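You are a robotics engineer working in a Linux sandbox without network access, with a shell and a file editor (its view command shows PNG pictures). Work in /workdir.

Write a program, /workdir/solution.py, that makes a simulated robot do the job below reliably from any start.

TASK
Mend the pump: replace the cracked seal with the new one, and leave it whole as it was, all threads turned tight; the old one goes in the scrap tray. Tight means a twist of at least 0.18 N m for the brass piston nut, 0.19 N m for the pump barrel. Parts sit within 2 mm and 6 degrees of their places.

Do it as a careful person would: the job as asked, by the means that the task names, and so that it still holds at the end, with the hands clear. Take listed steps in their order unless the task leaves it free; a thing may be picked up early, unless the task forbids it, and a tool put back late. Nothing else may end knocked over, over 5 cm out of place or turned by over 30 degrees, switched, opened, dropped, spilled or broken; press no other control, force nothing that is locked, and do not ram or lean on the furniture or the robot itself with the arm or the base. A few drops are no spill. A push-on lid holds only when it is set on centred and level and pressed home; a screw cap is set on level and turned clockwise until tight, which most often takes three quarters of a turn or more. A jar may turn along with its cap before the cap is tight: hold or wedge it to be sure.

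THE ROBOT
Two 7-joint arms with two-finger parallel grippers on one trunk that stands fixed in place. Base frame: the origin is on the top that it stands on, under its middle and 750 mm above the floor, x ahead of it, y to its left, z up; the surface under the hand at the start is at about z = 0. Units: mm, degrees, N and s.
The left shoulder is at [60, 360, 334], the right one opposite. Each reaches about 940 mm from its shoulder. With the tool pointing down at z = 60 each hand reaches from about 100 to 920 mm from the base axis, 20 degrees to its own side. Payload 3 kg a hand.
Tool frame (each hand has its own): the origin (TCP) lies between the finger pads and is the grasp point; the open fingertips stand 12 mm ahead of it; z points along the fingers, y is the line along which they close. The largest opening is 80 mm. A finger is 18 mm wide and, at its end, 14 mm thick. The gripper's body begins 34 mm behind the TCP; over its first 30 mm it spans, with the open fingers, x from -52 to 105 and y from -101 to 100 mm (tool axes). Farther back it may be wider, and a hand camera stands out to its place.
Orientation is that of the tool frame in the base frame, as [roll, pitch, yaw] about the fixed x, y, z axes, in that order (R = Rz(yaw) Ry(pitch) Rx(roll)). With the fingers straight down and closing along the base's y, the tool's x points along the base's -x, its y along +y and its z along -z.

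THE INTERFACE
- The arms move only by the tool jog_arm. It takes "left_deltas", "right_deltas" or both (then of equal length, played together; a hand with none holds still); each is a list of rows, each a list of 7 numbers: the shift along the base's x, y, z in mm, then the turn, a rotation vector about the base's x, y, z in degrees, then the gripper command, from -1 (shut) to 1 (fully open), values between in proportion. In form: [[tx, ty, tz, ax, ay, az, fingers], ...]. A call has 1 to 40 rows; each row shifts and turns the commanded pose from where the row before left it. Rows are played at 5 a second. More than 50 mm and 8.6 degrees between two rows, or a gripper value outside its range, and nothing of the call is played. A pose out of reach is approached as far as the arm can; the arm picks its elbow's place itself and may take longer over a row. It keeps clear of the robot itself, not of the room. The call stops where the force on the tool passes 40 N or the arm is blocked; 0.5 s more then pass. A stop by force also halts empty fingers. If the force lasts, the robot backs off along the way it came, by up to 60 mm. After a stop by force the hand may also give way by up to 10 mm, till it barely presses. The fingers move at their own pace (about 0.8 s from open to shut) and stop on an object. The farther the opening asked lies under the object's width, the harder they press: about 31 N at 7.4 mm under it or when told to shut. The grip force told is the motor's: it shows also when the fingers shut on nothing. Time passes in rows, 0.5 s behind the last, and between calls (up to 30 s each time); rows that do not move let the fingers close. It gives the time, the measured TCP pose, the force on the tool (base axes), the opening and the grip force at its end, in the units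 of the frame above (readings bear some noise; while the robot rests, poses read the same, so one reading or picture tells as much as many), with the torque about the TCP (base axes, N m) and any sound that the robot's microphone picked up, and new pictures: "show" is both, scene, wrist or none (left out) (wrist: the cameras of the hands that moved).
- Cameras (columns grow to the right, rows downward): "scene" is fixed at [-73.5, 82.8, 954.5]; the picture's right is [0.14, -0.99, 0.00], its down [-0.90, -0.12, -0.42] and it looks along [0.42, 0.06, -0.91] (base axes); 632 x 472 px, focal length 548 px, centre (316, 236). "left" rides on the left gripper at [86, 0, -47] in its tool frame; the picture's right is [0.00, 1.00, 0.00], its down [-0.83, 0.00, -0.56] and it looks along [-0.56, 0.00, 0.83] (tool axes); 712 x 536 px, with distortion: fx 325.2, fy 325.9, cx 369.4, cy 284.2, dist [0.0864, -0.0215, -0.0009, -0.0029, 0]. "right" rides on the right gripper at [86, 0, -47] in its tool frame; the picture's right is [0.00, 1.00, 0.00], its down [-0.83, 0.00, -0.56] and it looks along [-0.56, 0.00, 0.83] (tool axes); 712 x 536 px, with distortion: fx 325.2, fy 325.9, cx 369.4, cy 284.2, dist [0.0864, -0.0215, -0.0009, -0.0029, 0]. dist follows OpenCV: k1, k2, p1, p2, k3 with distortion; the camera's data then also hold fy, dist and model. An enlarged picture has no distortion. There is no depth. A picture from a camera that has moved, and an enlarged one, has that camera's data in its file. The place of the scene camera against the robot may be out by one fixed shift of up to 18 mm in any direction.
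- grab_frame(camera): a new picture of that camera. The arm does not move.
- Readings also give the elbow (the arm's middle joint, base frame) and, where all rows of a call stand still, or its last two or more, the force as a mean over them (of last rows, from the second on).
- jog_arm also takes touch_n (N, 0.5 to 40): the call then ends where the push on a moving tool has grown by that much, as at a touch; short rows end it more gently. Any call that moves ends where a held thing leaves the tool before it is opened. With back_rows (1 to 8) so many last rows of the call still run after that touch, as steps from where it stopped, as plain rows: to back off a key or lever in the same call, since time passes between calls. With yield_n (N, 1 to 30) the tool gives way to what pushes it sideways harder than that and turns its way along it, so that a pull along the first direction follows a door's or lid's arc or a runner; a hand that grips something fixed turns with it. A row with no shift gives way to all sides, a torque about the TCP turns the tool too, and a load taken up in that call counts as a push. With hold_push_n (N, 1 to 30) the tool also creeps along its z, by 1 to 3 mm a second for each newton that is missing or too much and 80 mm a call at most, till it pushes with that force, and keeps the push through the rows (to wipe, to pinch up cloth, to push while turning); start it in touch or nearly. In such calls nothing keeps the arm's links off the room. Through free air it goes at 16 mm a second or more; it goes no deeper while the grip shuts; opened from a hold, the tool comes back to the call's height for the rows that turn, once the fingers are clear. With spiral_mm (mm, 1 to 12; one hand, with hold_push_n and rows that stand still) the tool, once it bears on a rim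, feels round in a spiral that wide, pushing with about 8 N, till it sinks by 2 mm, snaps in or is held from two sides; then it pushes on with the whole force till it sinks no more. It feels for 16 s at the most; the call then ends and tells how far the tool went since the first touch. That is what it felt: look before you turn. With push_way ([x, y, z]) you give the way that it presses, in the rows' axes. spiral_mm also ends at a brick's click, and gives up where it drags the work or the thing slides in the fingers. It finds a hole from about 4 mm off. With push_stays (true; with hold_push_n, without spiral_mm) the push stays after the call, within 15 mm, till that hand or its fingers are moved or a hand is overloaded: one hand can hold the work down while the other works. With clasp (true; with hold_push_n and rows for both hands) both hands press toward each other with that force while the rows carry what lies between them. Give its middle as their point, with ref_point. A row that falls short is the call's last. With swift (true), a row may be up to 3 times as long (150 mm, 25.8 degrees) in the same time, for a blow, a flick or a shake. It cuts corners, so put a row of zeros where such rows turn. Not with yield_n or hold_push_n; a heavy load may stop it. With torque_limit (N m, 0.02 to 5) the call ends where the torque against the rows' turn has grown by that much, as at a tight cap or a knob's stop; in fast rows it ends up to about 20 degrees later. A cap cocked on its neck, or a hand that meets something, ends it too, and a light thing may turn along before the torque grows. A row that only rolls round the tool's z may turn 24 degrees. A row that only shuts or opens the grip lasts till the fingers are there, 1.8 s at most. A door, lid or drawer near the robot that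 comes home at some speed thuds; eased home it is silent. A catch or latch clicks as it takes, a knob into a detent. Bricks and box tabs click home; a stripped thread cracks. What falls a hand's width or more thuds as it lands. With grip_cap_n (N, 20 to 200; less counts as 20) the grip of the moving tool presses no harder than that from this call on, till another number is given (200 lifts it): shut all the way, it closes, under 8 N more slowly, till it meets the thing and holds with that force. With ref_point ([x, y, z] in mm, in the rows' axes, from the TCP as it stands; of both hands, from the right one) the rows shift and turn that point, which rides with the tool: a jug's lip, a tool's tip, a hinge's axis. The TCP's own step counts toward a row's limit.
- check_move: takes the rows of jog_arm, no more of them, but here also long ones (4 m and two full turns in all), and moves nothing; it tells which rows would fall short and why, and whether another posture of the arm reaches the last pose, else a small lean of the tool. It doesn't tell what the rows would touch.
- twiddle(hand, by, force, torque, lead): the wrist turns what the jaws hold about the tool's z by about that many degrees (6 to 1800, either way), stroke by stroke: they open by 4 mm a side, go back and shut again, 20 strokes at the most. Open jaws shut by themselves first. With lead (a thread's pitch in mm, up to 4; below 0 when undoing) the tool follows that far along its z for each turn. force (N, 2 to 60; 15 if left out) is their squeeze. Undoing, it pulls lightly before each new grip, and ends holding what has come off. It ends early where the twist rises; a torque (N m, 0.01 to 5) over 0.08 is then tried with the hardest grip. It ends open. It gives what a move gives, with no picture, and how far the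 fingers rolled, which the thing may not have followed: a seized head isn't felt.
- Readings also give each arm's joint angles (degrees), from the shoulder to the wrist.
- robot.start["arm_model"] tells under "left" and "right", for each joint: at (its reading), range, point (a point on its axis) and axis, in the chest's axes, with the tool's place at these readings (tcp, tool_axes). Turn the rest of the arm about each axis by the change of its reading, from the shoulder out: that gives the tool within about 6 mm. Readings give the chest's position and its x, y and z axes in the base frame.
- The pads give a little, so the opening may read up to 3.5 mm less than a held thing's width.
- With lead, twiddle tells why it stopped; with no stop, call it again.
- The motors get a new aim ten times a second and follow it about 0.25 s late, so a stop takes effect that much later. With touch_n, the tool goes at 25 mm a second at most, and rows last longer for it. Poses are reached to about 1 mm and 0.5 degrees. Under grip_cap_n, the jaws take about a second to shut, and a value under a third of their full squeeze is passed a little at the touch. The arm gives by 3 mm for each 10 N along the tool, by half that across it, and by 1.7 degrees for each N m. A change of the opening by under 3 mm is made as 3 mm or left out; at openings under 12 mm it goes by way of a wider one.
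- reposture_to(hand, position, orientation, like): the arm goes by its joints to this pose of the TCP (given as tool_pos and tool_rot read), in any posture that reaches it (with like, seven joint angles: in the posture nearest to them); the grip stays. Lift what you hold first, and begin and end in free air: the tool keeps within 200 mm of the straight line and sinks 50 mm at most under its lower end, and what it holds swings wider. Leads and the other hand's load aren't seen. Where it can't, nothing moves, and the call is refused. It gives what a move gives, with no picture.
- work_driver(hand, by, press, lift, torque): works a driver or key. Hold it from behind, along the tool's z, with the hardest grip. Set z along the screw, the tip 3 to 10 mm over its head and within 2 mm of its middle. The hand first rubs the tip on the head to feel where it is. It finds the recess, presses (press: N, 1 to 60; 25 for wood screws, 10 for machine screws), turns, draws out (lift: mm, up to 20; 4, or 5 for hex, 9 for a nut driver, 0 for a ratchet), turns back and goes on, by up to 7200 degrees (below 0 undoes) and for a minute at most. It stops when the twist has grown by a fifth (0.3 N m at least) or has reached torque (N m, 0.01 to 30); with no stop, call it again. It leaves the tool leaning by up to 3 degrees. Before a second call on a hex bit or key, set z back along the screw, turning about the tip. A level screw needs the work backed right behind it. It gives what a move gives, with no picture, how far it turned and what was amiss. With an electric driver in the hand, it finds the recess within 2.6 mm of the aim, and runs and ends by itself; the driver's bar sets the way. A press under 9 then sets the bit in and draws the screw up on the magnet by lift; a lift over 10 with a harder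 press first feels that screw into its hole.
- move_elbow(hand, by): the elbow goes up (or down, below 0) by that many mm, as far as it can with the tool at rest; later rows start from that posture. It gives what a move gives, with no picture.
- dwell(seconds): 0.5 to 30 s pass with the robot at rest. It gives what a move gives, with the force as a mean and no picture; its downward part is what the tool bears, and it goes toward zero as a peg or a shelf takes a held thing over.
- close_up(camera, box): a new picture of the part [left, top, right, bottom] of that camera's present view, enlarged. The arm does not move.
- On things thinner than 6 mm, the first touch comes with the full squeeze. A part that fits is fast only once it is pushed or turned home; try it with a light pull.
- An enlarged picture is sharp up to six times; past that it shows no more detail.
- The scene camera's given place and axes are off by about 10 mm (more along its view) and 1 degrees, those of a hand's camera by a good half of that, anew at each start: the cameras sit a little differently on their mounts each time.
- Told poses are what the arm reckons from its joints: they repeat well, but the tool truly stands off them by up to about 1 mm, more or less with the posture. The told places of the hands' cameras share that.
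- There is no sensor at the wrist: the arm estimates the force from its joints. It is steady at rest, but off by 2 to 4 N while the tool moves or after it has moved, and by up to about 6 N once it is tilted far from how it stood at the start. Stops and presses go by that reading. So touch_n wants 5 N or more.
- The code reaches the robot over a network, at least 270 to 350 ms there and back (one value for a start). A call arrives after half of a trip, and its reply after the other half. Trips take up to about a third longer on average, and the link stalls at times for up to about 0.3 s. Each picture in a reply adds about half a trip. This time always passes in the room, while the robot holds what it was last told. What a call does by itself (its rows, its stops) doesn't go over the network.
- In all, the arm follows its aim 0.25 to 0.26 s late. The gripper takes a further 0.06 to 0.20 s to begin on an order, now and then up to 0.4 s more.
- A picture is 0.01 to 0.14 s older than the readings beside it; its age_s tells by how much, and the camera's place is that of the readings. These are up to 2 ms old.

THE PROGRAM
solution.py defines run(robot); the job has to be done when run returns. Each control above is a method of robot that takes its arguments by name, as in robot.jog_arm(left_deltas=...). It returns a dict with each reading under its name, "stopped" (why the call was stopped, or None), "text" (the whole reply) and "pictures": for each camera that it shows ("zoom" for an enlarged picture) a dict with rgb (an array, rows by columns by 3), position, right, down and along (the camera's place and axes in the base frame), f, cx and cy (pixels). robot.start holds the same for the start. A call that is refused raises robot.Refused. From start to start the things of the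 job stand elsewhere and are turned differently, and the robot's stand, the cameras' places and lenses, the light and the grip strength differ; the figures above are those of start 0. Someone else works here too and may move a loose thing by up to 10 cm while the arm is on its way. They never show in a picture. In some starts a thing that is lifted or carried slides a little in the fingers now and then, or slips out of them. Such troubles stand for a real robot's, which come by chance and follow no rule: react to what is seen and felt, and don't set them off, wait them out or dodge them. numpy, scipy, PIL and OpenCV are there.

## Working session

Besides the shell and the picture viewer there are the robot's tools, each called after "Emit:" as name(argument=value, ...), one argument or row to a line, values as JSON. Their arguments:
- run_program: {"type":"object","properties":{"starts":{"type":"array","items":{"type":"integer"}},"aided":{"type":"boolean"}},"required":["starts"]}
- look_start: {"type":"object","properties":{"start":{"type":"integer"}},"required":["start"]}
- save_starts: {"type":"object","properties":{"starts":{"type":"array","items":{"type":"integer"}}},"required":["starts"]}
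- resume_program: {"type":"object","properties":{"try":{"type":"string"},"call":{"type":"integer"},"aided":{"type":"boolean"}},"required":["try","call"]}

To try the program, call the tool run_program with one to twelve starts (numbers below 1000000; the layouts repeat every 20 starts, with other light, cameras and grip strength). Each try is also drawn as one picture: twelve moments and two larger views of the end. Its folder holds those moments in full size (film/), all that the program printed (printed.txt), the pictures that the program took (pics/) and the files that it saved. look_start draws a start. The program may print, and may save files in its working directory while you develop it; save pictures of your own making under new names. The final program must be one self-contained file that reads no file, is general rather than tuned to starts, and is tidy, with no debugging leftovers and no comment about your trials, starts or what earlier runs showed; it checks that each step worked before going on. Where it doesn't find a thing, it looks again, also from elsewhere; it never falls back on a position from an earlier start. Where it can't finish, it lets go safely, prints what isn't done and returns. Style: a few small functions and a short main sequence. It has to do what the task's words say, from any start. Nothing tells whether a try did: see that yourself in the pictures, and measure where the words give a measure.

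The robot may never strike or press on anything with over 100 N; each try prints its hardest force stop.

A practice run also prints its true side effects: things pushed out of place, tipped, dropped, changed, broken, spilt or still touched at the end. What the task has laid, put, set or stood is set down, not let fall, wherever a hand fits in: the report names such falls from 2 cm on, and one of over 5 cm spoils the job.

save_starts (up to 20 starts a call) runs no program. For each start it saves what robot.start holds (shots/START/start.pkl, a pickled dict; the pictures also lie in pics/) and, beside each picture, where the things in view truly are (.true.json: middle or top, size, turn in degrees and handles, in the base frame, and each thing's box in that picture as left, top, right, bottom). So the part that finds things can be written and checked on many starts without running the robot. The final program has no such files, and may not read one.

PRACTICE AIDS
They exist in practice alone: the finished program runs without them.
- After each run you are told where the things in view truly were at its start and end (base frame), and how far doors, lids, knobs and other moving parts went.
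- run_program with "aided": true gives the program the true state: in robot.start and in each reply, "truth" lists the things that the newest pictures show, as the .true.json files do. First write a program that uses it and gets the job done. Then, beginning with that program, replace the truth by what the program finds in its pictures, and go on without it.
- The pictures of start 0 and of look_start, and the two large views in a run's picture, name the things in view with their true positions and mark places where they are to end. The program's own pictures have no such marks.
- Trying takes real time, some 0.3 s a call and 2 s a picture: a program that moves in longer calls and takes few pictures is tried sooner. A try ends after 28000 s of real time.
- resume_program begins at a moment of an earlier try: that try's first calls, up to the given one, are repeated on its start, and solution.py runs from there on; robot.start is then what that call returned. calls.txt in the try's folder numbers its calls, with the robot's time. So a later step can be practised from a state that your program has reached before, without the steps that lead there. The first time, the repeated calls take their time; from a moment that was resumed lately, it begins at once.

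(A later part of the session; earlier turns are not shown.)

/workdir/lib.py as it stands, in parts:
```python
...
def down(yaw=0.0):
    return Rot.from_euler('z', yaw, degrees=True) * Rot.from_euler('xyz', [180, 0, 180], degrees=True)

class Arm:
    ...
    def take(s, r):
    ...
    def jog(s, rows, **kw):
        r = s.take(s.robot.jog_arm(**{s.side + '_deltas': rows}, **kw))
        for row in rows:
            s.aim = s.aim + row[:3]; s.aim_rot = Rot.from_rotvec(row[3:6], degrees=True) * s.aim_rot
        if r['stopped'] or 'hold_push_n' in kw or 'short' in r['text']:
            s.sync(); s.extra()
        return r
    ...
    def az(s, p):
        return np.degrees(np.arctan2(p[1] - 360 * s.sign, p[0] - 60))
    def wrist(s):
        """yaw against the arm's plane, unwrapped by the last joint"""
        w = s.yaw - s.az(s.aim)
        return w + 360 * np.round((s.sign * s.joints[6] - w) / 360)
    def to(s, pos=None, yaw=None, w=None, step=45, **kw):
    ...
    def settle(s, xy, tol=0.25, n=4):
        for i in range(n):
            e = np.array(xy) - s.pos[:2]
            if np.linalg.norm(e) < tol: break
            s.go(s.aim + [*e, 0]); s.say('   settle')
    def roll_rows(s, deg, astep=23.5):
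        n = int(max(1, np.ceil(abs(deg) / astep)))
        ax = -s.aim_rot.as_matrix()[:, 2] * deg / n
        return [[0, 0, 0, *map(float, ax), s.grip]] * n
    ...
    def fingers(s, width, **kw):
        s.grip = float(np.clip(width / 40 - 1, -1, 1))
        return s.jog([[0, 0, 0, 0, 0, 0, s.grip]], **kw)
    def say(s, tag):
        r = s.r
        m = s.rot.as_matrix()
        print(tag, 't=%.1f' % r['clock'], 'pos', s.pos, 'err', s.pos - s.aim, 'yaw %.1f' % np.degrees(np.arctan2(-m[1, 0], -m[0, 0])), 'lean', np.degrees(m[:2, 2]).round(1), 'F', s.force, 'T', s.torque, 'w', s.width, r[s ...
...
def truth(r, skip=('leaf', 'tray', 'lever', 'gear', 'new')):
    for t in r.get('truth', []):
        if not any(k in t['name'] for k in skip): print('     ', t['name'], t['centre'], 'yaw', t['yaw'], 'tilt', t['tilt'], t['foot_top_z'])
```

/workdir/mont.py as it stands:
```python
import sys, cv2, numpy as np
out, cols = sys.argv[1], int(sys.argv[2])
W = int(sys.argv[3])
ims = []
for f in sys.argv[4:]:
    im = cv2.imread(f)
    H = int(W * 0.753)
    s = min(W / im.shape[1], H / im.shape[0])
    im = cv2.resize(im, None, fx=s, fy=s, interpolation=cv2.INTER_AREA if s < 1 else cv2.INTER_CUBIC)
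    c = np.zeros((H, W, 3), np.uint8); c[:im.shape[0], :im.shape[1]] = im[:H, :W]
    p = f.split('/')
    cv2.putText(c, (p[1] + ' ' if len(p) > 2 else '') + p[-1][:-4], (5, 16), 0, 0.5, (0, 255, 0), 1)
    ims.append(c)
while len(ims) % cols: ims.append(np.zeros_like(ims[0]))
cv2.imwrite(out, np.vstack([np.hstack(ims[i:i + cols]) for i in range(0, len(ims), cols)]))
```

View /workdir/tmp/a.png

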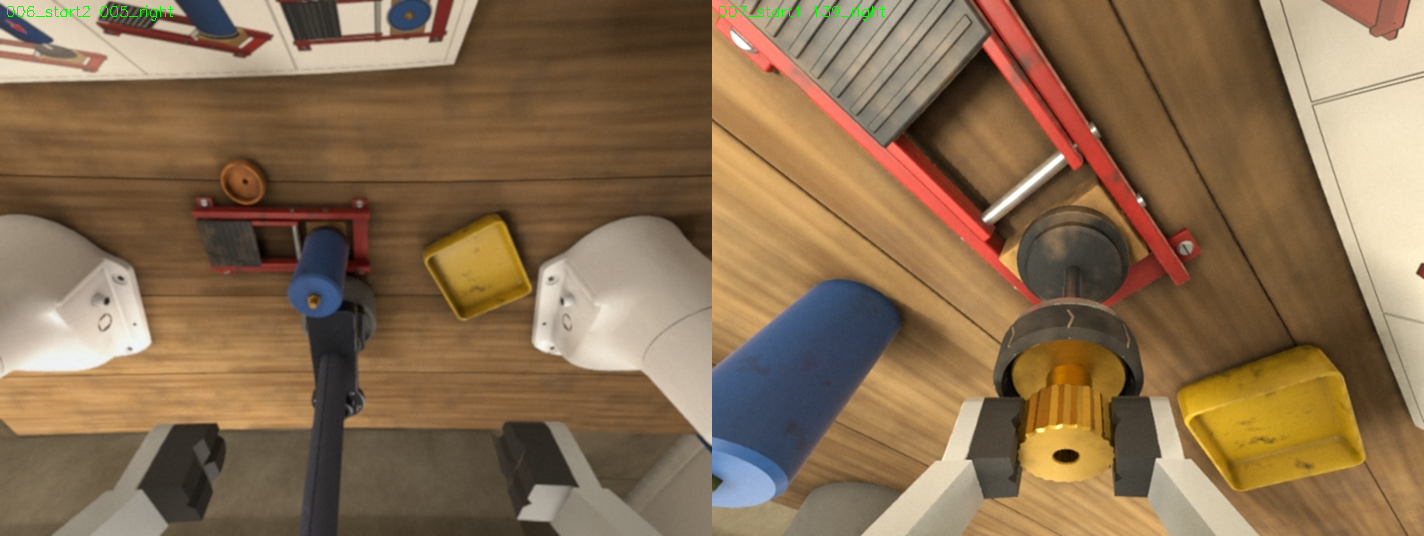

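```bash
cd /workdir; tail -1 runs/007_start1/calls.txt; cat > solution.py <<'EOF'
import sys; sys.path.insert(0, '/workdir')
from lib import *
def G(w): return float(np.clip(w / 40 - 1, -1, 1))
def undo_stroke(A, width, deg, lead):
    rows = [[0, 0, -4 + lead, 0, 0, 0, -1], [0, 0, 0, 0, 0, 0, G(width + 8)]]
    A.grip = G(width + 8); rows += A.roll_rows(-deg)
    A.grip = -1; rows += [[0, 0, 0, 0, 0, 0, -1]] + A.roll_rows(deg) + [[0, 0, 4, 0, 0, 0, -1]]
    A.jog(rows); A.say('stroke')
    return A.pos[2] - A.aim[2] > -1.8
def run(robot):
    R = Arm(robot, 'right')
    R.aim = np.array([355, 110, R.pos[2] + 3.7]); 
    for k in range(8):
        free = undo_stroke(R, 25, 260, 0.72)
        truth(robot.grab_frame(camera='right'), ('leaf', 'tray', 'lever', 'gear', 'new', 'barrel', 'cracked'))
        if free: break
    else: return
    R.to([355, 110, 150], step=10, show='wrist'); R.say('up'); truth(R.r)
    robot.close_up(camera='right', box=[290, 230, 450, 350])
    R.to([355, 110, 170])
    R.to([240, -70, 170], 0); R.say('over')
    R.to([240, -70, 35])
    R.to([240, -70, 15], touch_n=6, step=3); R.say('down')
    R.fingers(60); R.to([240, -70, 70], show='wrist'); truth(R.r)
    R.to([240, -70, 160]); R.to([355, 110, 160]);
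    R.to([355, 110, 101], step=15); R.settle([355, 110])
    R.fingers(0, show='wrist'); R.say('grip seal')
    for i in range(4):
        R.to(R.aim + [0, 0, 5], step=2.5); R.say('up')
    R.to([355, 110, 135], show='wrist'); truth(R.r)
    robot.close_up(camera='right', box=[290, 200, 450, 320])
    R.to([355, 110, 150]); R.to([380, -99, 150]); R.to([380, -99, 30]);
    R.to([380, -99, 10], touch_n=6, step=3); R.say('down')
    R.fingers(58); R.to([380, -99, 150], show='wrist'); truth(R.r)
    R.to([355, 110, 150], show='wrist')
    robot.close_up(camera='right', box=[290, 200, 450, 320])
    R.to([257, 28, 150], show='wrist')
    R.to([257, 28, 14], step=30); R.settle([257, 28])
    R.fingers(0, show='wrist'); R.say('grip new'); truth(R.r, ('leaf', 'tray', 'lever', 'gear'))
    R.to([257, 28, 135]); R.to([355, 110, 135]); R.settle([355, 110]); R.say('above')
    truth(robot.grab_frame(camera='right'), ('leaf', 'tray', 'lever', 'gear'))
    robot.close_up(camera='right', box=[290, 200, 450, 320])
EOF
```

```text
112 194.3 s jog_arm
```

Emit:
resume_program(
  try="007_start1",
  call=112,
  aided=true,
)

```text
start 1: the program ran to its end; ended at 259 s after 16 calls; force stops 0; side effects: pump nut is still touched; picture: runs/008_start1/film.png
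truly, at the start (base frame, mm): new seal middle [257.0, 28.0, 7.0], turned -112.0 degrees; pump barrel middle [355.0, 110.0, 84.0], turned -90.0 degrees; scrap tray top [380.0, -99.0, 4.0], turned -96.0 degrees; pump leaflet middle [563.0, 35.0, 133.0], turned -90.0 degrees; scrap tray middle [380.0, -99.0, 13.0], turned -96.0 degrees
truly, at the end (base frame, mm): new seal middle [257.0, 28.0, 7.0], turned -112.0 degrees; brass piston nut middle [355.0, 110.0, 112.0], turned 68.0 degrees; pump barrel middle [215.0, 150.0, 54.0], turned 34.0 degrees; cracked seal middle [355.0, 110.0, 94.0], turned -90.0 degrees; scrap tray top [380.0, -99.0, 4.0], turned -96.0 degrees; pump leaflet middle [563.0, 35.0, 133.0], turned -90.0 degrees; scrap tray middle [380.0, -99.0, 13.0], turned -96.0 degrees
stroke t=201.9 pos [355.1 110.3 118.3] err [ 0.1   0.3  -6.12] yaw -127.2 lean [0.1 0.2] F [ 0.7  3.  -7.1] T [ 0.26  0.16 -0.04] w 23.5 26.7 q [  -7   47   66  122  -58   52 -138]  
      brass piston nut [355.0, 110.0, 108.0] yaw 53.0 tilt 0 [95.0, 121.0]
stroke t=210.0 pos [355.1 110.  121.7] err [ 0.1   0.   -3.44] yaw -127.5 lean [0.1 0.3] F [ 0.4  0.6 -0.9] T [ 0.05  0.36 -0.06] w 23.5 26.6 q [  -7   47   67  122  -58   52 -138]  
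      brass piston nut [355.0, 110.0, 112.0] yaw -56.0 tilt 0 [99.0, 125.0]
stroke t=217.8 pos [355.1 109.6 122.2] err [ 0.1  -0.4  -3.66] yaw -127.4 lean [-0.1  0.2] F [ 2.9  1.4 -0.2] T [0.1  0.55 0.06] w 24.1 26.8 q [  -7   47   67  122  -58   53 -138]  
      brass piston nut [355.0, 110.0, 112.0] yaw -157.0 tilt 0 [99.0, 125.0]
stroke t=225.6 pos [355.2 109.8 123.4] err [ 0.2  -0.2  -3.18] yaw -127.3 lean [ 0. -0.] F [ 1.1  1.7 -0.2] T [ 0.    0.35 -0.02] w 24.6 26.5 q [  -7   47   68  122  -58   53 -138]  
      brass piston nut [356.0, 110.0, 113.0] yaw 103.0 tilt 0 [100.0, 126.0]
stroke t=233.4 pos [355.3 109.8 123.5] err [ 0.3 -0.2 -3.8] yaw -127.5 lean [0.2 0.2] F [ 1.2  0.7 -1. ] T [ 0.06  0.27 -0.14] w 24.6 26.7 q [  -7   47   67  122  -58   53 -138]  
      brass piston nut [355.0, 110.0, 113.0] yaw 3.0 tilt 0 [100.0, 126.0]
stroke t=241.2 pos [355.2 109.7 124.3] err [ 0.2  -0.3  -3.72] yaw -127.4 lean [-0.   0.1] F [ 0.7  1.4 -1.5] T [ 0.02  0.27 -0.01] w 23.5 26.9 q [  -8   47   68  122  -58   53 -138]  
      brass piston nut [355.0, 109.0, 113.0] yaw -90.0 tilt 0 [99.0, 126.0]
stroke t=249.4 pos [355.3 109.7 125.7] err [ 0.3  -0.3  -3.04] yaw -127.4 lean [0.  0.2] F [ 1.5  1.1 -1.6] T [ 0.07  0.49 -0.03] w 24.1 27.1 q [  -8   47   68  122  -58   53 -138]  
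      brass piston nut [355.0, 110.0, 113.0] yaw 168.0 tilt 0 [100.0, 126.0]
stroke t=258.6 pos [355.3 109.6 124.6] err [ 0.3  -0.4  -4.86] yaw -127.4 lean [0.2 0.2] F [-0.7  2.3 -0.4] T [-0.22  0.26 -0.09] w 24.6 26.8 q [  -8   47   68  122  -58   53 -138]  
      brass piston nut [355.0, 110.0, 112.0] yaw 68.0 tilt 0 [99.0, 125.0]
```

```bash
cd /workdir; for D in $(ls -d runs/* | tail -1); do echo $D; cut -c1-200 $D/printed.txt | grep -v "pump barrel" | head -50; done; ls $D/pics/*.png | tr '\n' ' '
```

```text
runs/008_start1
stroke t=201.9 pos [355.1 110.3 118.3] err [ 0.1   0.3  -6.12] yaw -127.2 lean [0.1 0.2] F [ 0.7  3.  -7.1] T [ 0.26  0.16 -0.04] w 23.5 26.7 q [  -7   47   66  122  -58   52 -138]  
      brass piston nut [355.0, 110.0, 108.0] yaw 53.0 tilt 0 [95.0, 121.0]
stroke t=210.0 pos [355.1 110.  121.7] err [ 0.1   0.   -3.44] yaw -127.5 lean [0.1 0.3] F [ 0.4  0.6 -0.9] T [ 0.05  0.36 -0.06] w 23.5 26.6 q [  -7   47   67  122  -58   52 -138]  
      brass piston nut [355.0, 110.0, 112.0] yaw -56.0 tilt 0 [99.0, 125.0]
stroke t=217.8 pos [355.1 109.6 122.2] err [ 0.1  -0.4  -3.66] yaw -127.4 lean [-0.1  0.2] F [ 2.9  1.4 -0.2] T [0.1  0.55 0.06] w 24.1 26.8 q [  -7   47   67  122  -58   53 -138]  
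      brass piston nut [355.0, 110.0, 112.0] yaw -157.0 tilt 0 [99.0, 125.0]
stroke t=225.6 pos [355.2 109.8 123.4] err [ 0.2  -0.2  -3.18] yaw -127.3 lean [ 0. -0.] F [ 1.1  1.7 -0.2] T [ 0.    0.35 -0.02] w 24.6 26.5 q [  -7   47   68  122  -58   53 -138]  
      brass piston nut [356.0, 110.0, 113.0] yaw 103.0 tilt 0 [100.0, 126.0]
stroke t=233.4 pos [355.3 109.8 123.5] err [ 0.3 -0.2 -3.8] yaw -127.5 lean [0.2 0.2] F [ 1.2  0.7 -1. ] T [ 0.06  0.27 -0.14] w 24.6 26.7 q [  -7   47   67  122  -58   53 -138]  
      brass piston nut [355.0, 110.0, 113.0] yaw 3.0 tilt 0 [100.0, 126.0]
stroke t=241.2 pos [355.2 109.7 124.3] err [ 0.2  -0.3  -3.72] yaw -127.4 lean [-0.   0.1] F [ 0.7  1.4 -1.5] T [ 0.02  0.27 -0.01] w 23.5 26.9 q [  -8   47   68  122  -58   53 -138]  
      brass piston nut [355.0, 109.0, 113.0] yaw -90.0 tilt 0 [99.0, 126.0]
stroke t=249.4 pos [355.3 109.7 125.7] err [ 0.3  -0.3  -3.04] yaw -127.4 lean [0.  0.2] F [ 1.5  1.1 -1.6] T [ 0.07  0.49 -0.03] w 24.1 27.1 q [  -8   47   68  122  -58   53 -138]  
      brass piston nut [355.0, 110.0, 113.0] yaw 168.0 tilt 0 [100.0, 126.0]
stroke t=258.6 pos [355.3 109.6 124.6] err [ 0.3  -0.4  -4.86] yaw -127.4 lean [0.2 0.2] F [-0.7  2.3 -0.4] T [-0.22  0.26 -0.09] w 24.6 26.8 q [  -8   47   68  122  -58   53 -138]  
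      brass piston nut [355.0, 110.0, 112.0] yaw 68.0 tilt 0 [99.0, 125.0]
runs/008_start1/pics/144_right.png runs/008_start1/pics/146_right.png runs/008_start1/pics/149_right.png runs/008_start1/pics/151_right.png runs/008_start1/pics/154_right.png runs/008_start1/pics/156_right.png runs/008_start1/pics/159_right.png runs/008_start1/pics/161_right.png 
```

```bash
cd /workdir; cat > solution.py <<'EOF'
import sys, re; sys.path.insert(0, '/workdir')
from lib import *
def plan_rows(A, pos, yaw, n=None):
    d = np.array(pos, float) - A.aim
    mid = A.az(pos) - 45 * A.sign
    yaw = yaw + 360 * np.round((mid - yaw) / 360)
    turn = yaw - (A.wrist() + A.az(A.aim))
    n = n or int(max(1, np.ceil(np.linalg.norm(d) / 45), np.ceil(abs(turn) / 8.4)))
    return [[*map(float, d / n), 0, 0, float(turn / n), A.grip]] * n
def both(robot, L, R, pl, pr, yl, yr, **kw):
    n = max(len(plan_rows(L, pl, yl)), len(plan_rows(R, pr, yr)))
    r = robot.jog_arm(left_deltas=plan_rows(L, pl, yl, n), right_deltas=plan_rows(R, pr, yr, n), **kw)
    for A, p, y in ((L, pl, yl), (R, pr, yr)):
        A.take(r); A.aim = np.array(p, float); A.aim_rot = down(y); A.say(A.side)
    return r
def run(robot):
    L = Arm(robot, 'left'); R = Arm(robot, 'right')
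    r = both(robot, L, R, [290, 200, 400], [290, -200, 400], -90, 90, show='both')
    pickle.dump(r, open('survey.pkl', 'wb'))
    t = {t['name']: t.get('centre', t.get('top')) for t in robot.start['truth'] + r['truth']}
    if t['pump barrel'][0] > 260 : return
    r = both(robot, L, R, [330, 480, 380], [330, -480, 380], -90, 90)
    for A in (L, R):
        for name, z in (('pump barrel', 115), ('new seal', 14), ('scrap tray', 18)):
            p = t[name]
            if np.hypot(p[0] - 60, p[1] - 360 * A.sign) > 380 and p[0] > 190: continue
            out = ''
            for yaw in range(-180, 180, 30):
                rows = plan_rows(A, [280, 0, 220], yaw, 4) + [[p[0] - 280, p[1], 0, 0, 0, 0, 1], [0, 0, z - 220, 0, 0, 0, 1]]
                x = robot.check_move(**{A.side + '_deltas': rows})['text']
                out += ' %d:%s' % (yaw, 'ok' if 'every row' in x else re.search(r'row ([\d, ]+) ', x).group(1).replace(', ', '') + ('B' if 'body' in x else 'J' if 'joint' in x else '?') + ('n' if 'no clear' in x else 'p'))
            print(A.side, name, p[:2], out)
EOF
```

```text
(no output)
```

Emit:
run_program(
  starts=[2,6,9,14,16,12],
  aided=true,
)

```text
start 2: the program ran to its end; ended at 31 s after 74 calls; force stops 0; side effects: none; picture: runs/009_start2/film.png
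truly, at the start (base frame, mm): new seal middle [175.0, 97.0, 7.0], turned -91.0 degrees; pump barrel middle [105.0, 10.0, 84.0], turned -90.0 degrees; scrap tray top [65.0, -180.0, 4.0], turned -149.0 degrees; pump leaflet middle [367.0, 96.0, 133.0], turned -87.0 degrees
truly, at the end (base frame, mm): new seal middle [175.0, 97.0, 7.0], turned -91.0 degrees; pump barrel middle [105.0, 10.0, 84.0], turned -90.0 degrees; scrap tray top [65.0, -180.0, 4.0], turned -149.0 degrees; bell leaflet middle [389.0, -720.0, 133.0], turned -90.0 degrees; cream gear wheel middle [175.0, -585.0, 5.0], turned -90.0 degrees
left t=3.0 pos [290.2 200.  400. ] err [0.2 0.  0. ] yaw -89.9 lean [-0.2 -0.1] F [ 0.8 -0.4  0.3] T [ 0.13  0.07 -0.03] w 80.0 0.0 q [ 48 -53 -10 152  -8  81 -47]  
right t=3.0 pos [ 289.  -199.7  400.4] err [-1.   0.3  0.4] yaw 90.3 lean [-0.2 -0. ] F [ 0.3 -0.7  0.2] T [ 0.06  0.18 -0.24] w 80.0 0.0 q [ 56 -55 -15 152 -12  82 -42]  
left t=6.0 pos [330.1 480.  379.2] err [ 0.1  0.  -0.8] yaw -90.0 lean [-0.2 -0.2] F [-0.6 -2.2  0.5] T [ 0.11 -0.37  0.01] w 80.0 0.1 q [ 30 -66 -39 151 -34  90 -78]  
right t=6.0 pos [ 329.2 -480.   379.4] err [-0.8  0.  -0.6] yaw 90.1 lean [-0.3  0.1] F [ 0.2 -0.8  0.4] T [ 0.1   0.09 -0.2 ] w 80.0 0.1 q [ 38 -72 -42 150 -39  95 -72]  
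left pump barrel [105.0, 10.0]  -180:ok -150:ok -120:ok -90:6Bn -60:ok -30:ok 0:6Bn 30:ok 60:6Bp 90:6Bn 120:ok 150:ok
left new seal [175.0, 97.0]  -180:ok -150:ok -120:ok -90:ok -60:ok -30:ok 0:ok 30:ok 60:ok 90:6Jp 120:6Jp 150:ok
left scrap tray [65.0, -180.0]  -180:56?n -150:6Bn -120:ok -90:ok -60:ok -30:56?n 0:56?n 30:6Bn 60:56Bn 90:56Bn 120:56?n 150:56?n
right pump barrel [105.0, 10.0]  -180:ok -150:ok -120:ok -90:6Bn -60:6Bp -30:ok 0:6Bn 30:ok 60:ok 90:6Bn 120:ok 150:ok
right new seal [175.0, 97.0]  -180:ok -150:ok -120:ok -90:ok -60:ok -30:ok 0:ok 30:ok 60:ok 90:ok 120:ok 150:ok
right scrap tray [65.0, -180.0]  -180:56Jn -150:56Jn -120:56Bp -90:56Bp -60:56Jp -30:56Jn 0:56Jn 30:56Jn 60:56Jn 90:56Jn 120:56Jn 150:56Jn

start 6: the program ran to its end; ended at 17 s after 38 calls; force stops 0; side effects: none; picture: runs/009_start6/film.png
truly, at the start (base frame, mm): new seal middle [330.0, -67.0, 7.0], turned 62.0 degrees; pump barrel middle [255.0, -40.0, 84.0], turned -90.0 degrees; scrap tray top [185.0, -241.0, 4.0], turned -94.0 degrees; pump leaflet middle [498.0, -21.0, 133.0], turned -95.0 degrees
truly, at the end (base frame, mm): new seal middle [330.0, -67.0, 7.0], turned 62.0 degrees; pump barrel middle [255.0, -40.0, 84.0], turned -90.0 degrees; scrap tray top [185.0, -241.0, 4.0], turned -94.0 degrees; red thumb lever middle [240.0, -572.0, 8.0], turned -76.0 degrees; cream gear wheel middle [325.0, -635.0, 5.0], turned -90.0 degrees
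left t=3.0 pos [289.4 200.4 398.9] err [-0.6  0.4 -1.1] yaw -90.2 lean [-0.  0.] F [ 0.2  0.3 -0.7] T [-0.12  0.05  0.02] w 80.1 0.0 q [ 36 -53  -1 153  -1  80 -54]  
right t=3.0 pos [ 289.9 -199.5  400.8] err [-0.1  0.5  0.8] yaw 90.2 lean [ 0.  -0.3] F [ 1.2 -1.  -1.6] T [0.06 0.2  0.  ] w 80.1 0.2 q [ 28 -52   5 152   4  80 -60]  
left t=5.7 pos [329.2 479.9 379.4] err [-0.8 -0.1 -0.6] yaw -90.2 lean [-0.  -0.2] F [-0.4  0.3 -0.5] T [-0.14  0.01  0.04] w 80.1 0.1 q [ 20 -60 -33 152 -28  84 -85]  
right t=5.7 pos [ 329.6 -480.   379.8] err [-0.4  0.  -0.2] yaw 90.1 lean [-0.1  0.1] F [-1.   0.  -1.2] T [-0.08  0.16 -0.15] w 80.1 0.1 q [ 12 -56 -28 152 -23  81 -91]  
left scrap tray [185.0, -241.0]  -180:6Bn -150:ok -120:ok -90:5?p -60:56?n -30:6Bn 0:ok 30:6?n 60:56?n 90:56?n 120:56?n 150:6Bn
right pump barrel [255.0, -40.0]  -180:ok -150:ok -120:ok -90:ok -60:ok -30:ok 0:ok 30:ok 60:ok 90:ok 120:ok 150:ok
right scrap tray [185.0, -241.0]  -180:56Bp -150:56Bp -120:56Bp -90:56Bn -60:56Jn -30:56Jn 0:56Jn 30:56Jn 60:56Jn 90:56Jp 120:56Jn 150:56Bn

start 9: the program ran to its end; ended at 17 s after 38 calls; force stops 0; side effects: none; picture: runs/009_start9/film.png
truly, at the start (base frame, mm): new seal middle [311.0, -13.0, 7.0], turned -112.0 degrees; pump barrel middle [205.0, 60.0, 84.0], turned -90.0 degrees; scrap tray top [156.0, -136.0, 4.0], turned -83.0 degrees; pump leaflet middle [476.0, 108.0, 133.0], turned -94.0 degrees; scrap tray middle [156.0, -136.0, 13.0], turned -83.0 degrees
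truly, at the end (base frame, mm): new seal middle [311.0, -13.0, 7.0], turned -112.0 degrees; pump barrel middle [205.0, 60.0, 84.0], turned -90.0 degrees; scrap tray top [156.0, -136.0, 4.0], turned -83.0 degrees; cream gear wheel middle [275.0, -535.0, 5.0], turned -90.0 degrees; bell leaflet middle [489.0, -670.0, 133.0], turned -90.0 degrees; red thumb lever middle [190.0, -472.0, 8.0], turned -76.0 degrees
left t=3.0 pos [289.8 199.6 400.4] err [-0.2 -0.4  0.4] yaw -90.1 lean [0.  0.2] F [ 1.9  1.4 -1.1] T [ 0.1   0.2  -0.15] w 79.9 0.1 q [ 36 -52  -1 152  -1  80 -54]  
right t=3.0 pos [ 289.2 -199.6  400.4] err [-0.8  0.4  0.4] yaw 90.2 lean [ 0.1 -0.1] F [ 0. -2.  0.] T [ 0.19  0.   -0.06] w 79.9 0.0 q [ 78 -62 -29 151 -26  88 -26]  
left t=5.8 pos [329.6 479.5 379.6] err [-0.4 -0.5 -0.4] yaw -89.9 lean [-0.1  0.1] F [ 0.9 -2.3  0.7] T [ 0.14  0.06 -0.05] w 79.9 0.1 q [ 19 -60 -32 152 -28  84 -85]  
right t=5.8 pos [ 329.4 -479.8  380.3] err [-0.6  0.2  0.3] yaw 90.1 lean [-0.   0.1] F [-0.3 -1.2  1. ] T [ 0.11 -0.02 -0.09] w 79.9 0.2 q [ 52 -85 -45 148 -48 107 -61]  
left pump barrel [205.0, 60.0]  -180:ok -150:ok -120:ok -90:ok -60:ok -30:ok 0:ok 30:ok 60:ok 90:ok 120:ok 150:ok
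left scrap tray [156.0, -136.0]  -180:ok -150:ok -120:ok -90:ok -60:ok -30:ok 0:ok 30:ok 60:ok 90:ok 120:ok 150:ok
right scrap tray [156.0, -136.0]  -180:6Jp -150:6Jp -120:6Bp -90:6Bp -60:6Jp -30:6Jp 0:6Jp 30:6Jp 60:6Jp 90:6Jp 120:6Jp 150:6Jp

start 14: the program ran to its end; ended at 30 s after 62 calls; force stops 0; side effects: none; picture: runs/009_start14/film.png
truly, at the start (base frame, mm): new seal middle [21.0, -213.0, 7.0], turned 24.0 degrees; pump barrel middle [155.0, -40.0, 84.0], turned -90.0 degrees; scrap tray top [225.0, -224.0, 4.0], turned -62.0 degrees; pump leaflet middle [425.0, -76.0, 133.0], turned -86.0 degrees; bell leaflet middle [439.0, -770.0, 133.0], turned -90.0 degrees
truly, at the end (base frame, mm): new seal middle [21.0, -213.0, 7.0], turned 24.0 degrees; pump barrel middle [155.0, -40.0, 84.0], turned -90.0 degrees; scrap tray top [225.0, -224.0, 4.0], turned -62.0 degrees; cream gear wheel middle [225.0, -635.0, 5.0], turned -90.0 degrees; bell leaflet middle [439.0, -770.0, 133.0], turned -90.0 degrees; red thumb lever middle [140.0, -572.0, 8.0], turned -76.0 degrees
left t=3.1 pos [289.3 200.4 399.2] err [-0.7  0.4 -0.8] yaw -90.1 lean [-0.  -0.4] F [0.5 0.2 1. ] T [0.04 0.13 0.05] w 79.9 0.0 q [ 42 -53  -6 153  -4  80 -51]  
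right t=3.1 pos [ 289.2 -199.5  399.6] err [-0.8  0.5 -0.4] yaw 90.1 lean [ 0.1 -0.1] F [1.2 0.3 0.9] T [-0.2   0.07 -0.09] w 79.9 0.0 q [ 20 -54  12 152   9  81 -65]  
left t=6.0 pos [329.6 480.3 379.1] err [-0.4  0.3 -0.9] yaw -90.0 lean [ 0.  -0.6] F [ 0.1 -0.7 -0.4] T [-0.03 -0.11  0.06] w 79.9 0.2 q [ 26 -63 -36 151 -32  87 -81]  
right t=6.0 pos [ 329.8 -479.6  379.6] err [-0.2  0.4 -0.4] yaw 90.0 lean [0.1 0.2] F [2.  0.  1.3] T [-0.03  0.2  -0.01] w 79.9 0.2 q [  3 -53 -21 153 -17  79 -97]  
left pump barrel [155.0, -40.0]  -180:ok -150:ok -120:ok -90:ok -60:ok -30:ok 0:ok 30:ok 60:ok 90:ok 120:ok 150:ok
left new seal [21.0, -213.0]  -180:56?n -150:56?n -120:56?n -90:56?n -60:56?n -30:56?n 0:56?n 30:56?n 60:56Bn 90:56?n 120:56?n 150:56?n
right pump barrel [155.0, -40.0]  -180:ok -150:ok -120:ok -90:ok -60:ok -30:ok 0:ok 30:ok 60:ok 90:ok 120:ok 150:ok
right new seal [21.0, -213.0]  -180:56Jn -150:56Bn -120:56Bn -90:56Bn -60:56Jn -30:56Jn 0:56Jn 30:56Jn 60:56Jn 90:56Jn 120:56Jn 150:56Jn
right scrap tray [225.0, -224.0]  -180:56Jp -150:56Bp -120:56Bp -90:56Bp -60:56Jp -30:56Jp 0:56Jp 30:56Jp 60:56Jp 90:56Jp 120:56Jp 150:56Jp

start 16: the program ran to its end; ended at 33 s after 74 calls; force stops 0; side effects: none; picture: runs/009_start16/film.png
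truly, at the start (base frame, mm): new seal middle [128.0, -25.0, 7.0], turned 102.0 degrees; pump barrel middle [155.0, 60.0, 84.0], turned -90.0 degrees; scrap tray top [156.0, -171.0, 4.0], turned -88.0 degrees; pump leaflet middle [416.0, 127.0, 133.0], turned -85.0 degrees; scrap tray middle [156.0, -171.0, 13.0], turned -88.0 degrees
truly, at the end (base frame, mm): new seal middle [128.0, -25.0, 7.0], turned 102.0 degrees; pump barrel middle [155.0, 60.0, 84.0], turned -90.0 degrees; scrap tray top [156.0, -171.0, 4.0], turned -88.0 degrees; bell leaflet middle [439.0, -670.0, 133.0], turned -90.0 degrees; cream gear wheel middle [225.0, -535.0, 5.0], turned -90.0 degrees; red thumb lever middle [140.0, -472.0, 8.0], turned -76.0 degrees
left t=2.9 pos [290.  200.2 399.5] err [ 0.   0.2 -0.5] yaw -90.3 lean [-0.  -0.2] F [ 0.8  0.4 -0.1] T [0.  0.2 0.1] w 79.9 0.0 q [ 36 -53  -1 153  -1  80 -55]  
right t=2.9 pos [ 290.5 -200.1  399.8] err [ 0.5 -0.1 -0.2] yaw 90.1 lean [ 0.2 -0.2] F [ 0.6 -0.7  0.3] T [ 0.29  0.32 -0.09] w 79.9 0.0 q [ 40 -53  -4 152  -3  80 -52]  
left t=5.7 pos [329.4 480.8 379.1] err [-0.6  0.8 -0.9] yaw -90.1 lean [-0.1 -0.4] F [2.6 0.3 0.9] T [0.05 0.31 0.02] w 79.9 0.0 q [ 20 -60 -33 152 -28  84 -86]  
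right t=5.7 pos [ 330.1 -480.7  380.2] err [ 0.1 -0.7  0.2] yaw 89.9 lean [0.2 0.2] F [ 2.1 -0.3 -1.1] T [-0.2   0.39  0.  ] w 79.9 0.0 q [ 24 -62 -35 151 -31  86 -82]  
left pump barrel [155.0, 60.0]  -180:ok -150:ok -120:ok -90:ok -60:ok -30:ok 0:ok 30:ok 60:ok 90:ok 120:ok 150:ok
left new seal [128.0, -25.0]  -180:ok -150:ok -120:6Bn -90:6Bn -60:ok -30:ok 0:6Bn 30:ok 60:6Bn 90:6Bn 120:ok 150:ok
left scrap tray [156.0, -171.0]  -180:ok -150:ok -120:ok -90:ok -60:ok -30:ok 0:ok 30:ok 60:6Bn 90:ok 120:ok 150:ok
right pump barrel [155.0, 60.0]  -180:ok -150:ok -120:ok -90:ok -60:ok -30:ok 0:ok 30:ok 60:ok 90:ok 120:ok 150:ok
right new seal [128.0, -25.0]  -180:ok -150:ok -120:ok -90:6Bn -60:6Bp -30:ok 0:6Bn 30:ok 60:ok 90:6Bn 120:ok 150:ok
right scrap tray [156.0, -171.0]  -180:56Bp -150:56Bp -120:56Bp -90:56Bp -60:56Jp -30:56Jp 0:56Jp 30:56Jp 60:56Jn 90:56Jp 120:56Bp 150:56Bp

start 12: the program ran to its end; ended at 25 s after 62 calls; force stops 0; side effects: none; picture: runs/009_start12/film.png
truly, at the start (base frame, mm): pump barrel middle [155.0, 110.0, 84.0], turned -90.0 degrees; scrap tray top [199.0, -47.0, 4.0], turned -105.0 degrees; pump leaflet middle [427.0, 189.0, 133.0], turned -95.0 degrees; scrap tray middle [199.0, -47.0, 13.0], turned -105.0 degrees
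truly, at the end (base frame, mm): new seal middle [90.0, 42.0, 7.0], turned -62.0 degrees; pump barrel middle [155.0, 110.0, 84.0], turned -90.0 degrees; scrap tray top [199.0, -47.0, 4.0], turned -105.0 degrees; bell leaflet middle [439.0, -620.0, 133.0], turned -90.0 degrees; cream gear wheel middle [225.0, -485.0, 5.0], turned -90.0 degrees; pump leaflet middle [427.0, 189.0, 133.0], turned -95.0 degrees; red thumb lever middle [140.0, -422.0, 8.0], turned -76.0 degrees
left t=3.1 pos [290.2 199.3 400.6] err [ 0.2 -0.7  0.6] yaw -90.1 lean [-0.  0.] F [ 0.6  0.7 -0.1] T [-0.08 -0.04 -0.01] w 80.0 0.0 q [ 22 -53  10 152   8  81 -64]  
right t=3.1 pos [ 289.9 -200.3  400.3] err [-0.1 -0.3  0.3] yaw 90.0 lean [-0.2  0.1] F [-1.5 -0.5  0.3] T [-0.13  0.07 -0.04] w 80.0 0.0 q [ 46 -53  -8 152  -7  81 -48]  
left t=5.8 pos [330.3 480.2 380. ] err [0.3 0.2 0. ] yaw -90.0 lean [-0.1 -0.3] F [ 0.  -0.7  0.8] T [ 0.23 -0.02 -0.07] w 80.0 0.0 q [  6 -54 -24 153 -19  80 -95]  
right t=5.8 pos [ 329.2 -479.6  380.3] err [-0.8  0.4  0.3] yaw 90.1 lean [-0.2  0.4] F [-0.5  1.1 -0.4] T [-0.11  0.   -0.22] w 80.0 0.0 q [ 29 -65 -38 151 -34  89 -79]  
left pump barrel [155.0, 110.0]  -180:ok -150:ok -120:ok -90:ok -60:ok -30:ok 0:ok 30:ok 60:ok 90:6Bp 120:6Bp 150:ok
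left new seal [90.0, 42.0]  -180:ok -150:ok -120:ok -90:6Bn -60:6Bn -30:6Bn 0:6Bn 30:6Bn 60:6Bp 90:6Bn 120:6Bn 150:6Bn
right pump barrel [155.0, 110.0]  -180:ok -150:ok -120:ok -90:ok -60:ok -30:ok 0:ok 30:ok 60:ok 90:ok 120:ok 150:ok
right new seal [90.0, 42.0]  -180:6Bp -150:6Bp -120:6Bp -90:6Bn -60:56Bn -30:6Bn 0:6Bn 30:6Bn 60:6Bp 90:6Bn 120:6Bn 150:6Bn
right scrap tray [199.0, -47.0]  -180:ok -150:ok -120:ok -90:ok -60:ok -30:ok 0:ok 30:ok 60:ok 90:ok 120:ok 150:ok
```

```bash
cd /workdir; ls runs/009_start2 runs/009_start2/pics; python3 mont.py tmp/a.png 4 480 $(for s in 2 6 9 14 16 12; do ls runs/009_start$s/pics/*left.png | tail -1; ls runs/009_start$s/pics/*right.png | tail -1; done)
```

```text
runs/009_start2:
calls.txt
film
film.png
pics
printed.txt
solution.py
survey.pkl

runs/009_start2/pics:
000_left.json
000_left.png
000_right.json
000_right.png
000_scene.json
000_scene.png
001_left.json
001_left.png
001_right.json
001_right.png
001_scene.json
001_scene.png
```

View /workdir/tmp/a.png

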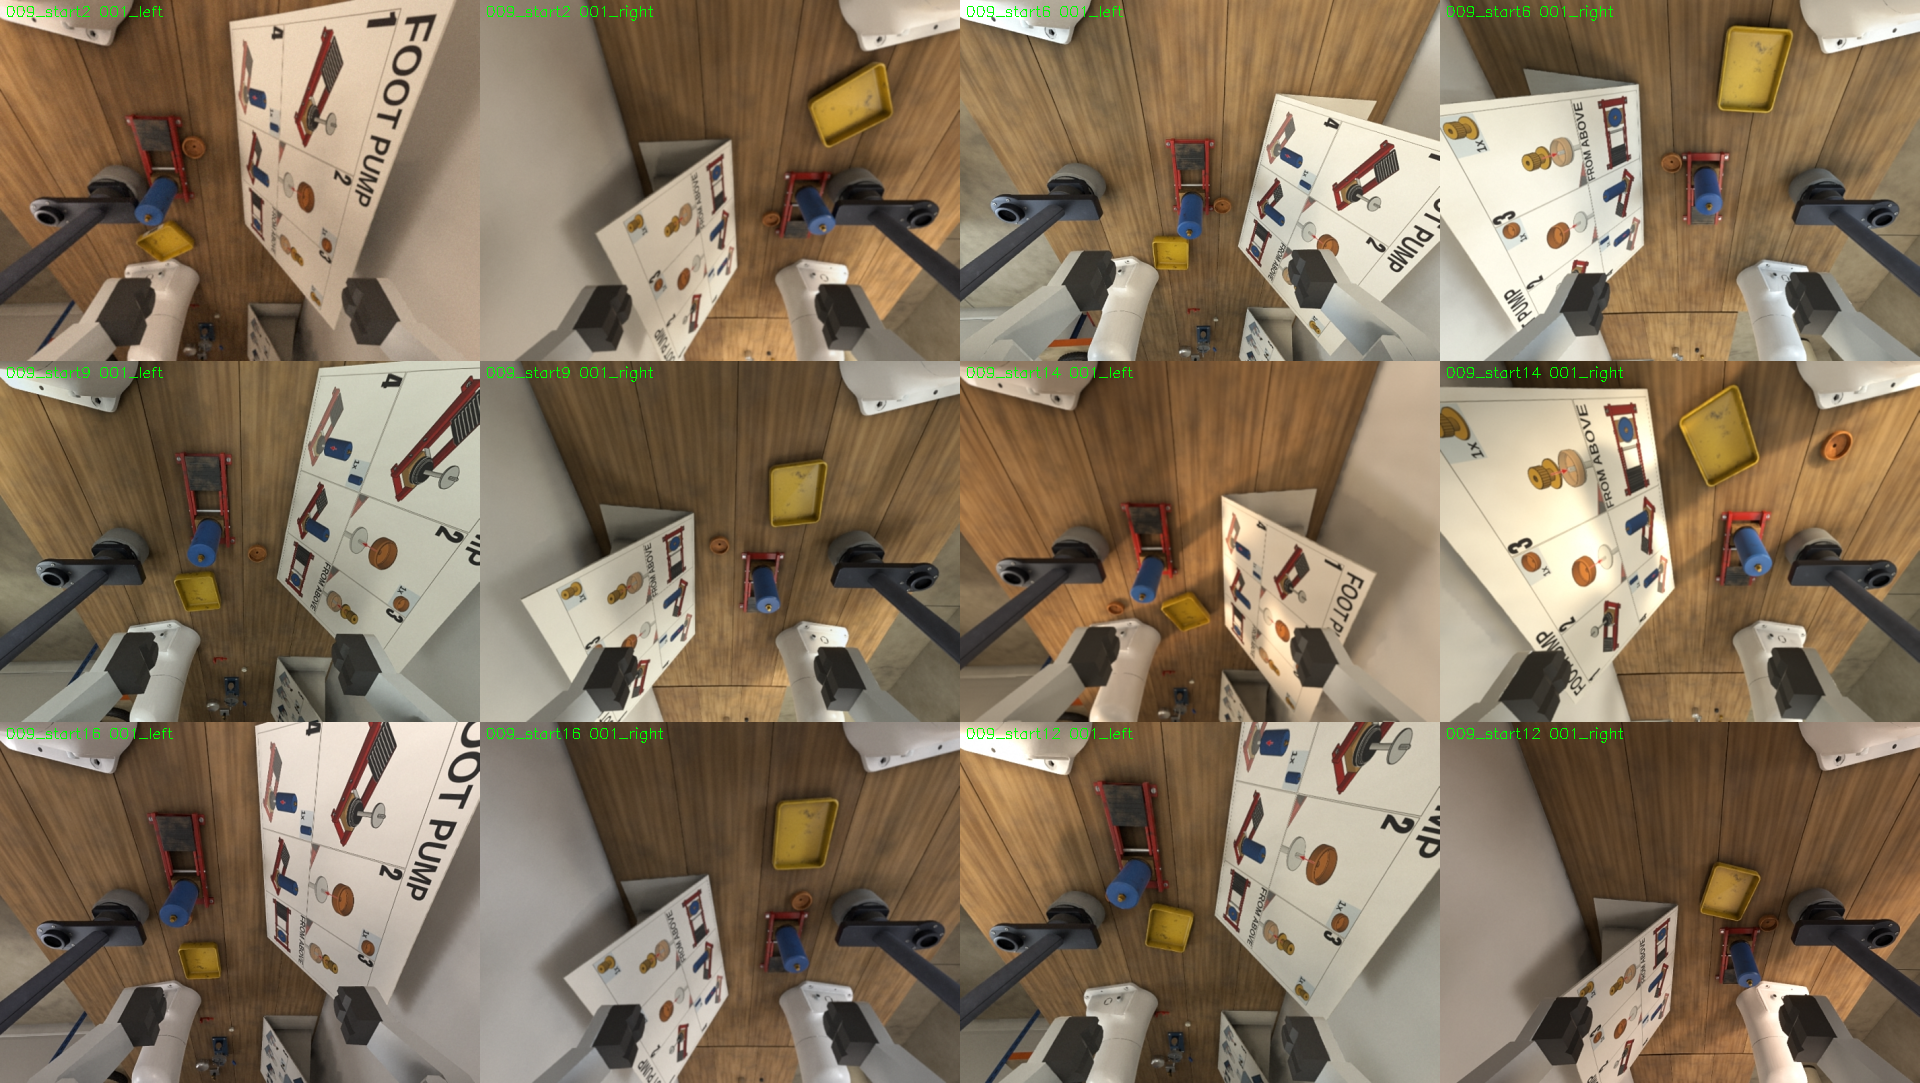

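```bash
cd /workdir; python3 - <<'EOF'
s=open('solution.py').read()
i=s.index("    if t['pump barrel'][0] > 260")
s=s[:i]+'''    if abs(t['new seal'][0] - 257) > 1 or abs(t['new seal'][1] - 28) > 1: return
    r = both(robot, L, R, [330, 480, 380], [230, 60, 200], -90, 0)
    def poke(tag, yaw, start, way, n):
        R.to([*start[:2], 200], yaw); R.to(start)
        R.to(np.array(start) + np.array(way) * n, touch_n=6, step=4); R.say(tag)
        R.to(start); R.to([*start[:2], 200])
    poke('minus x', 0, [265, 110, 50], [1, 0, 0], 50)
    poke('minus x off', 0, [265, 50, 50], [1, 0, 0], 50)
    poke('plus x off', 180, [265, 45, 50], [1, 0, 0], 50)
    poke('camera front', 180, [210, 110, 50], [1, 0, 0], 40)
    poke('camera side', 180, [270, 45, 50], [0, 1, 0], 40)
    R.to([300, -20, 200], 0); L.to([300, 300, 300], -90); robot.grab_frame(camera='left')
    R.to([300, -20, 200], 90); robot.grab_frame(camera='left')
'''
s=s.replace("print(A.side, name","pass #")
open('solution.py','w').write(s)
EOF
```

```text
(no output)
```

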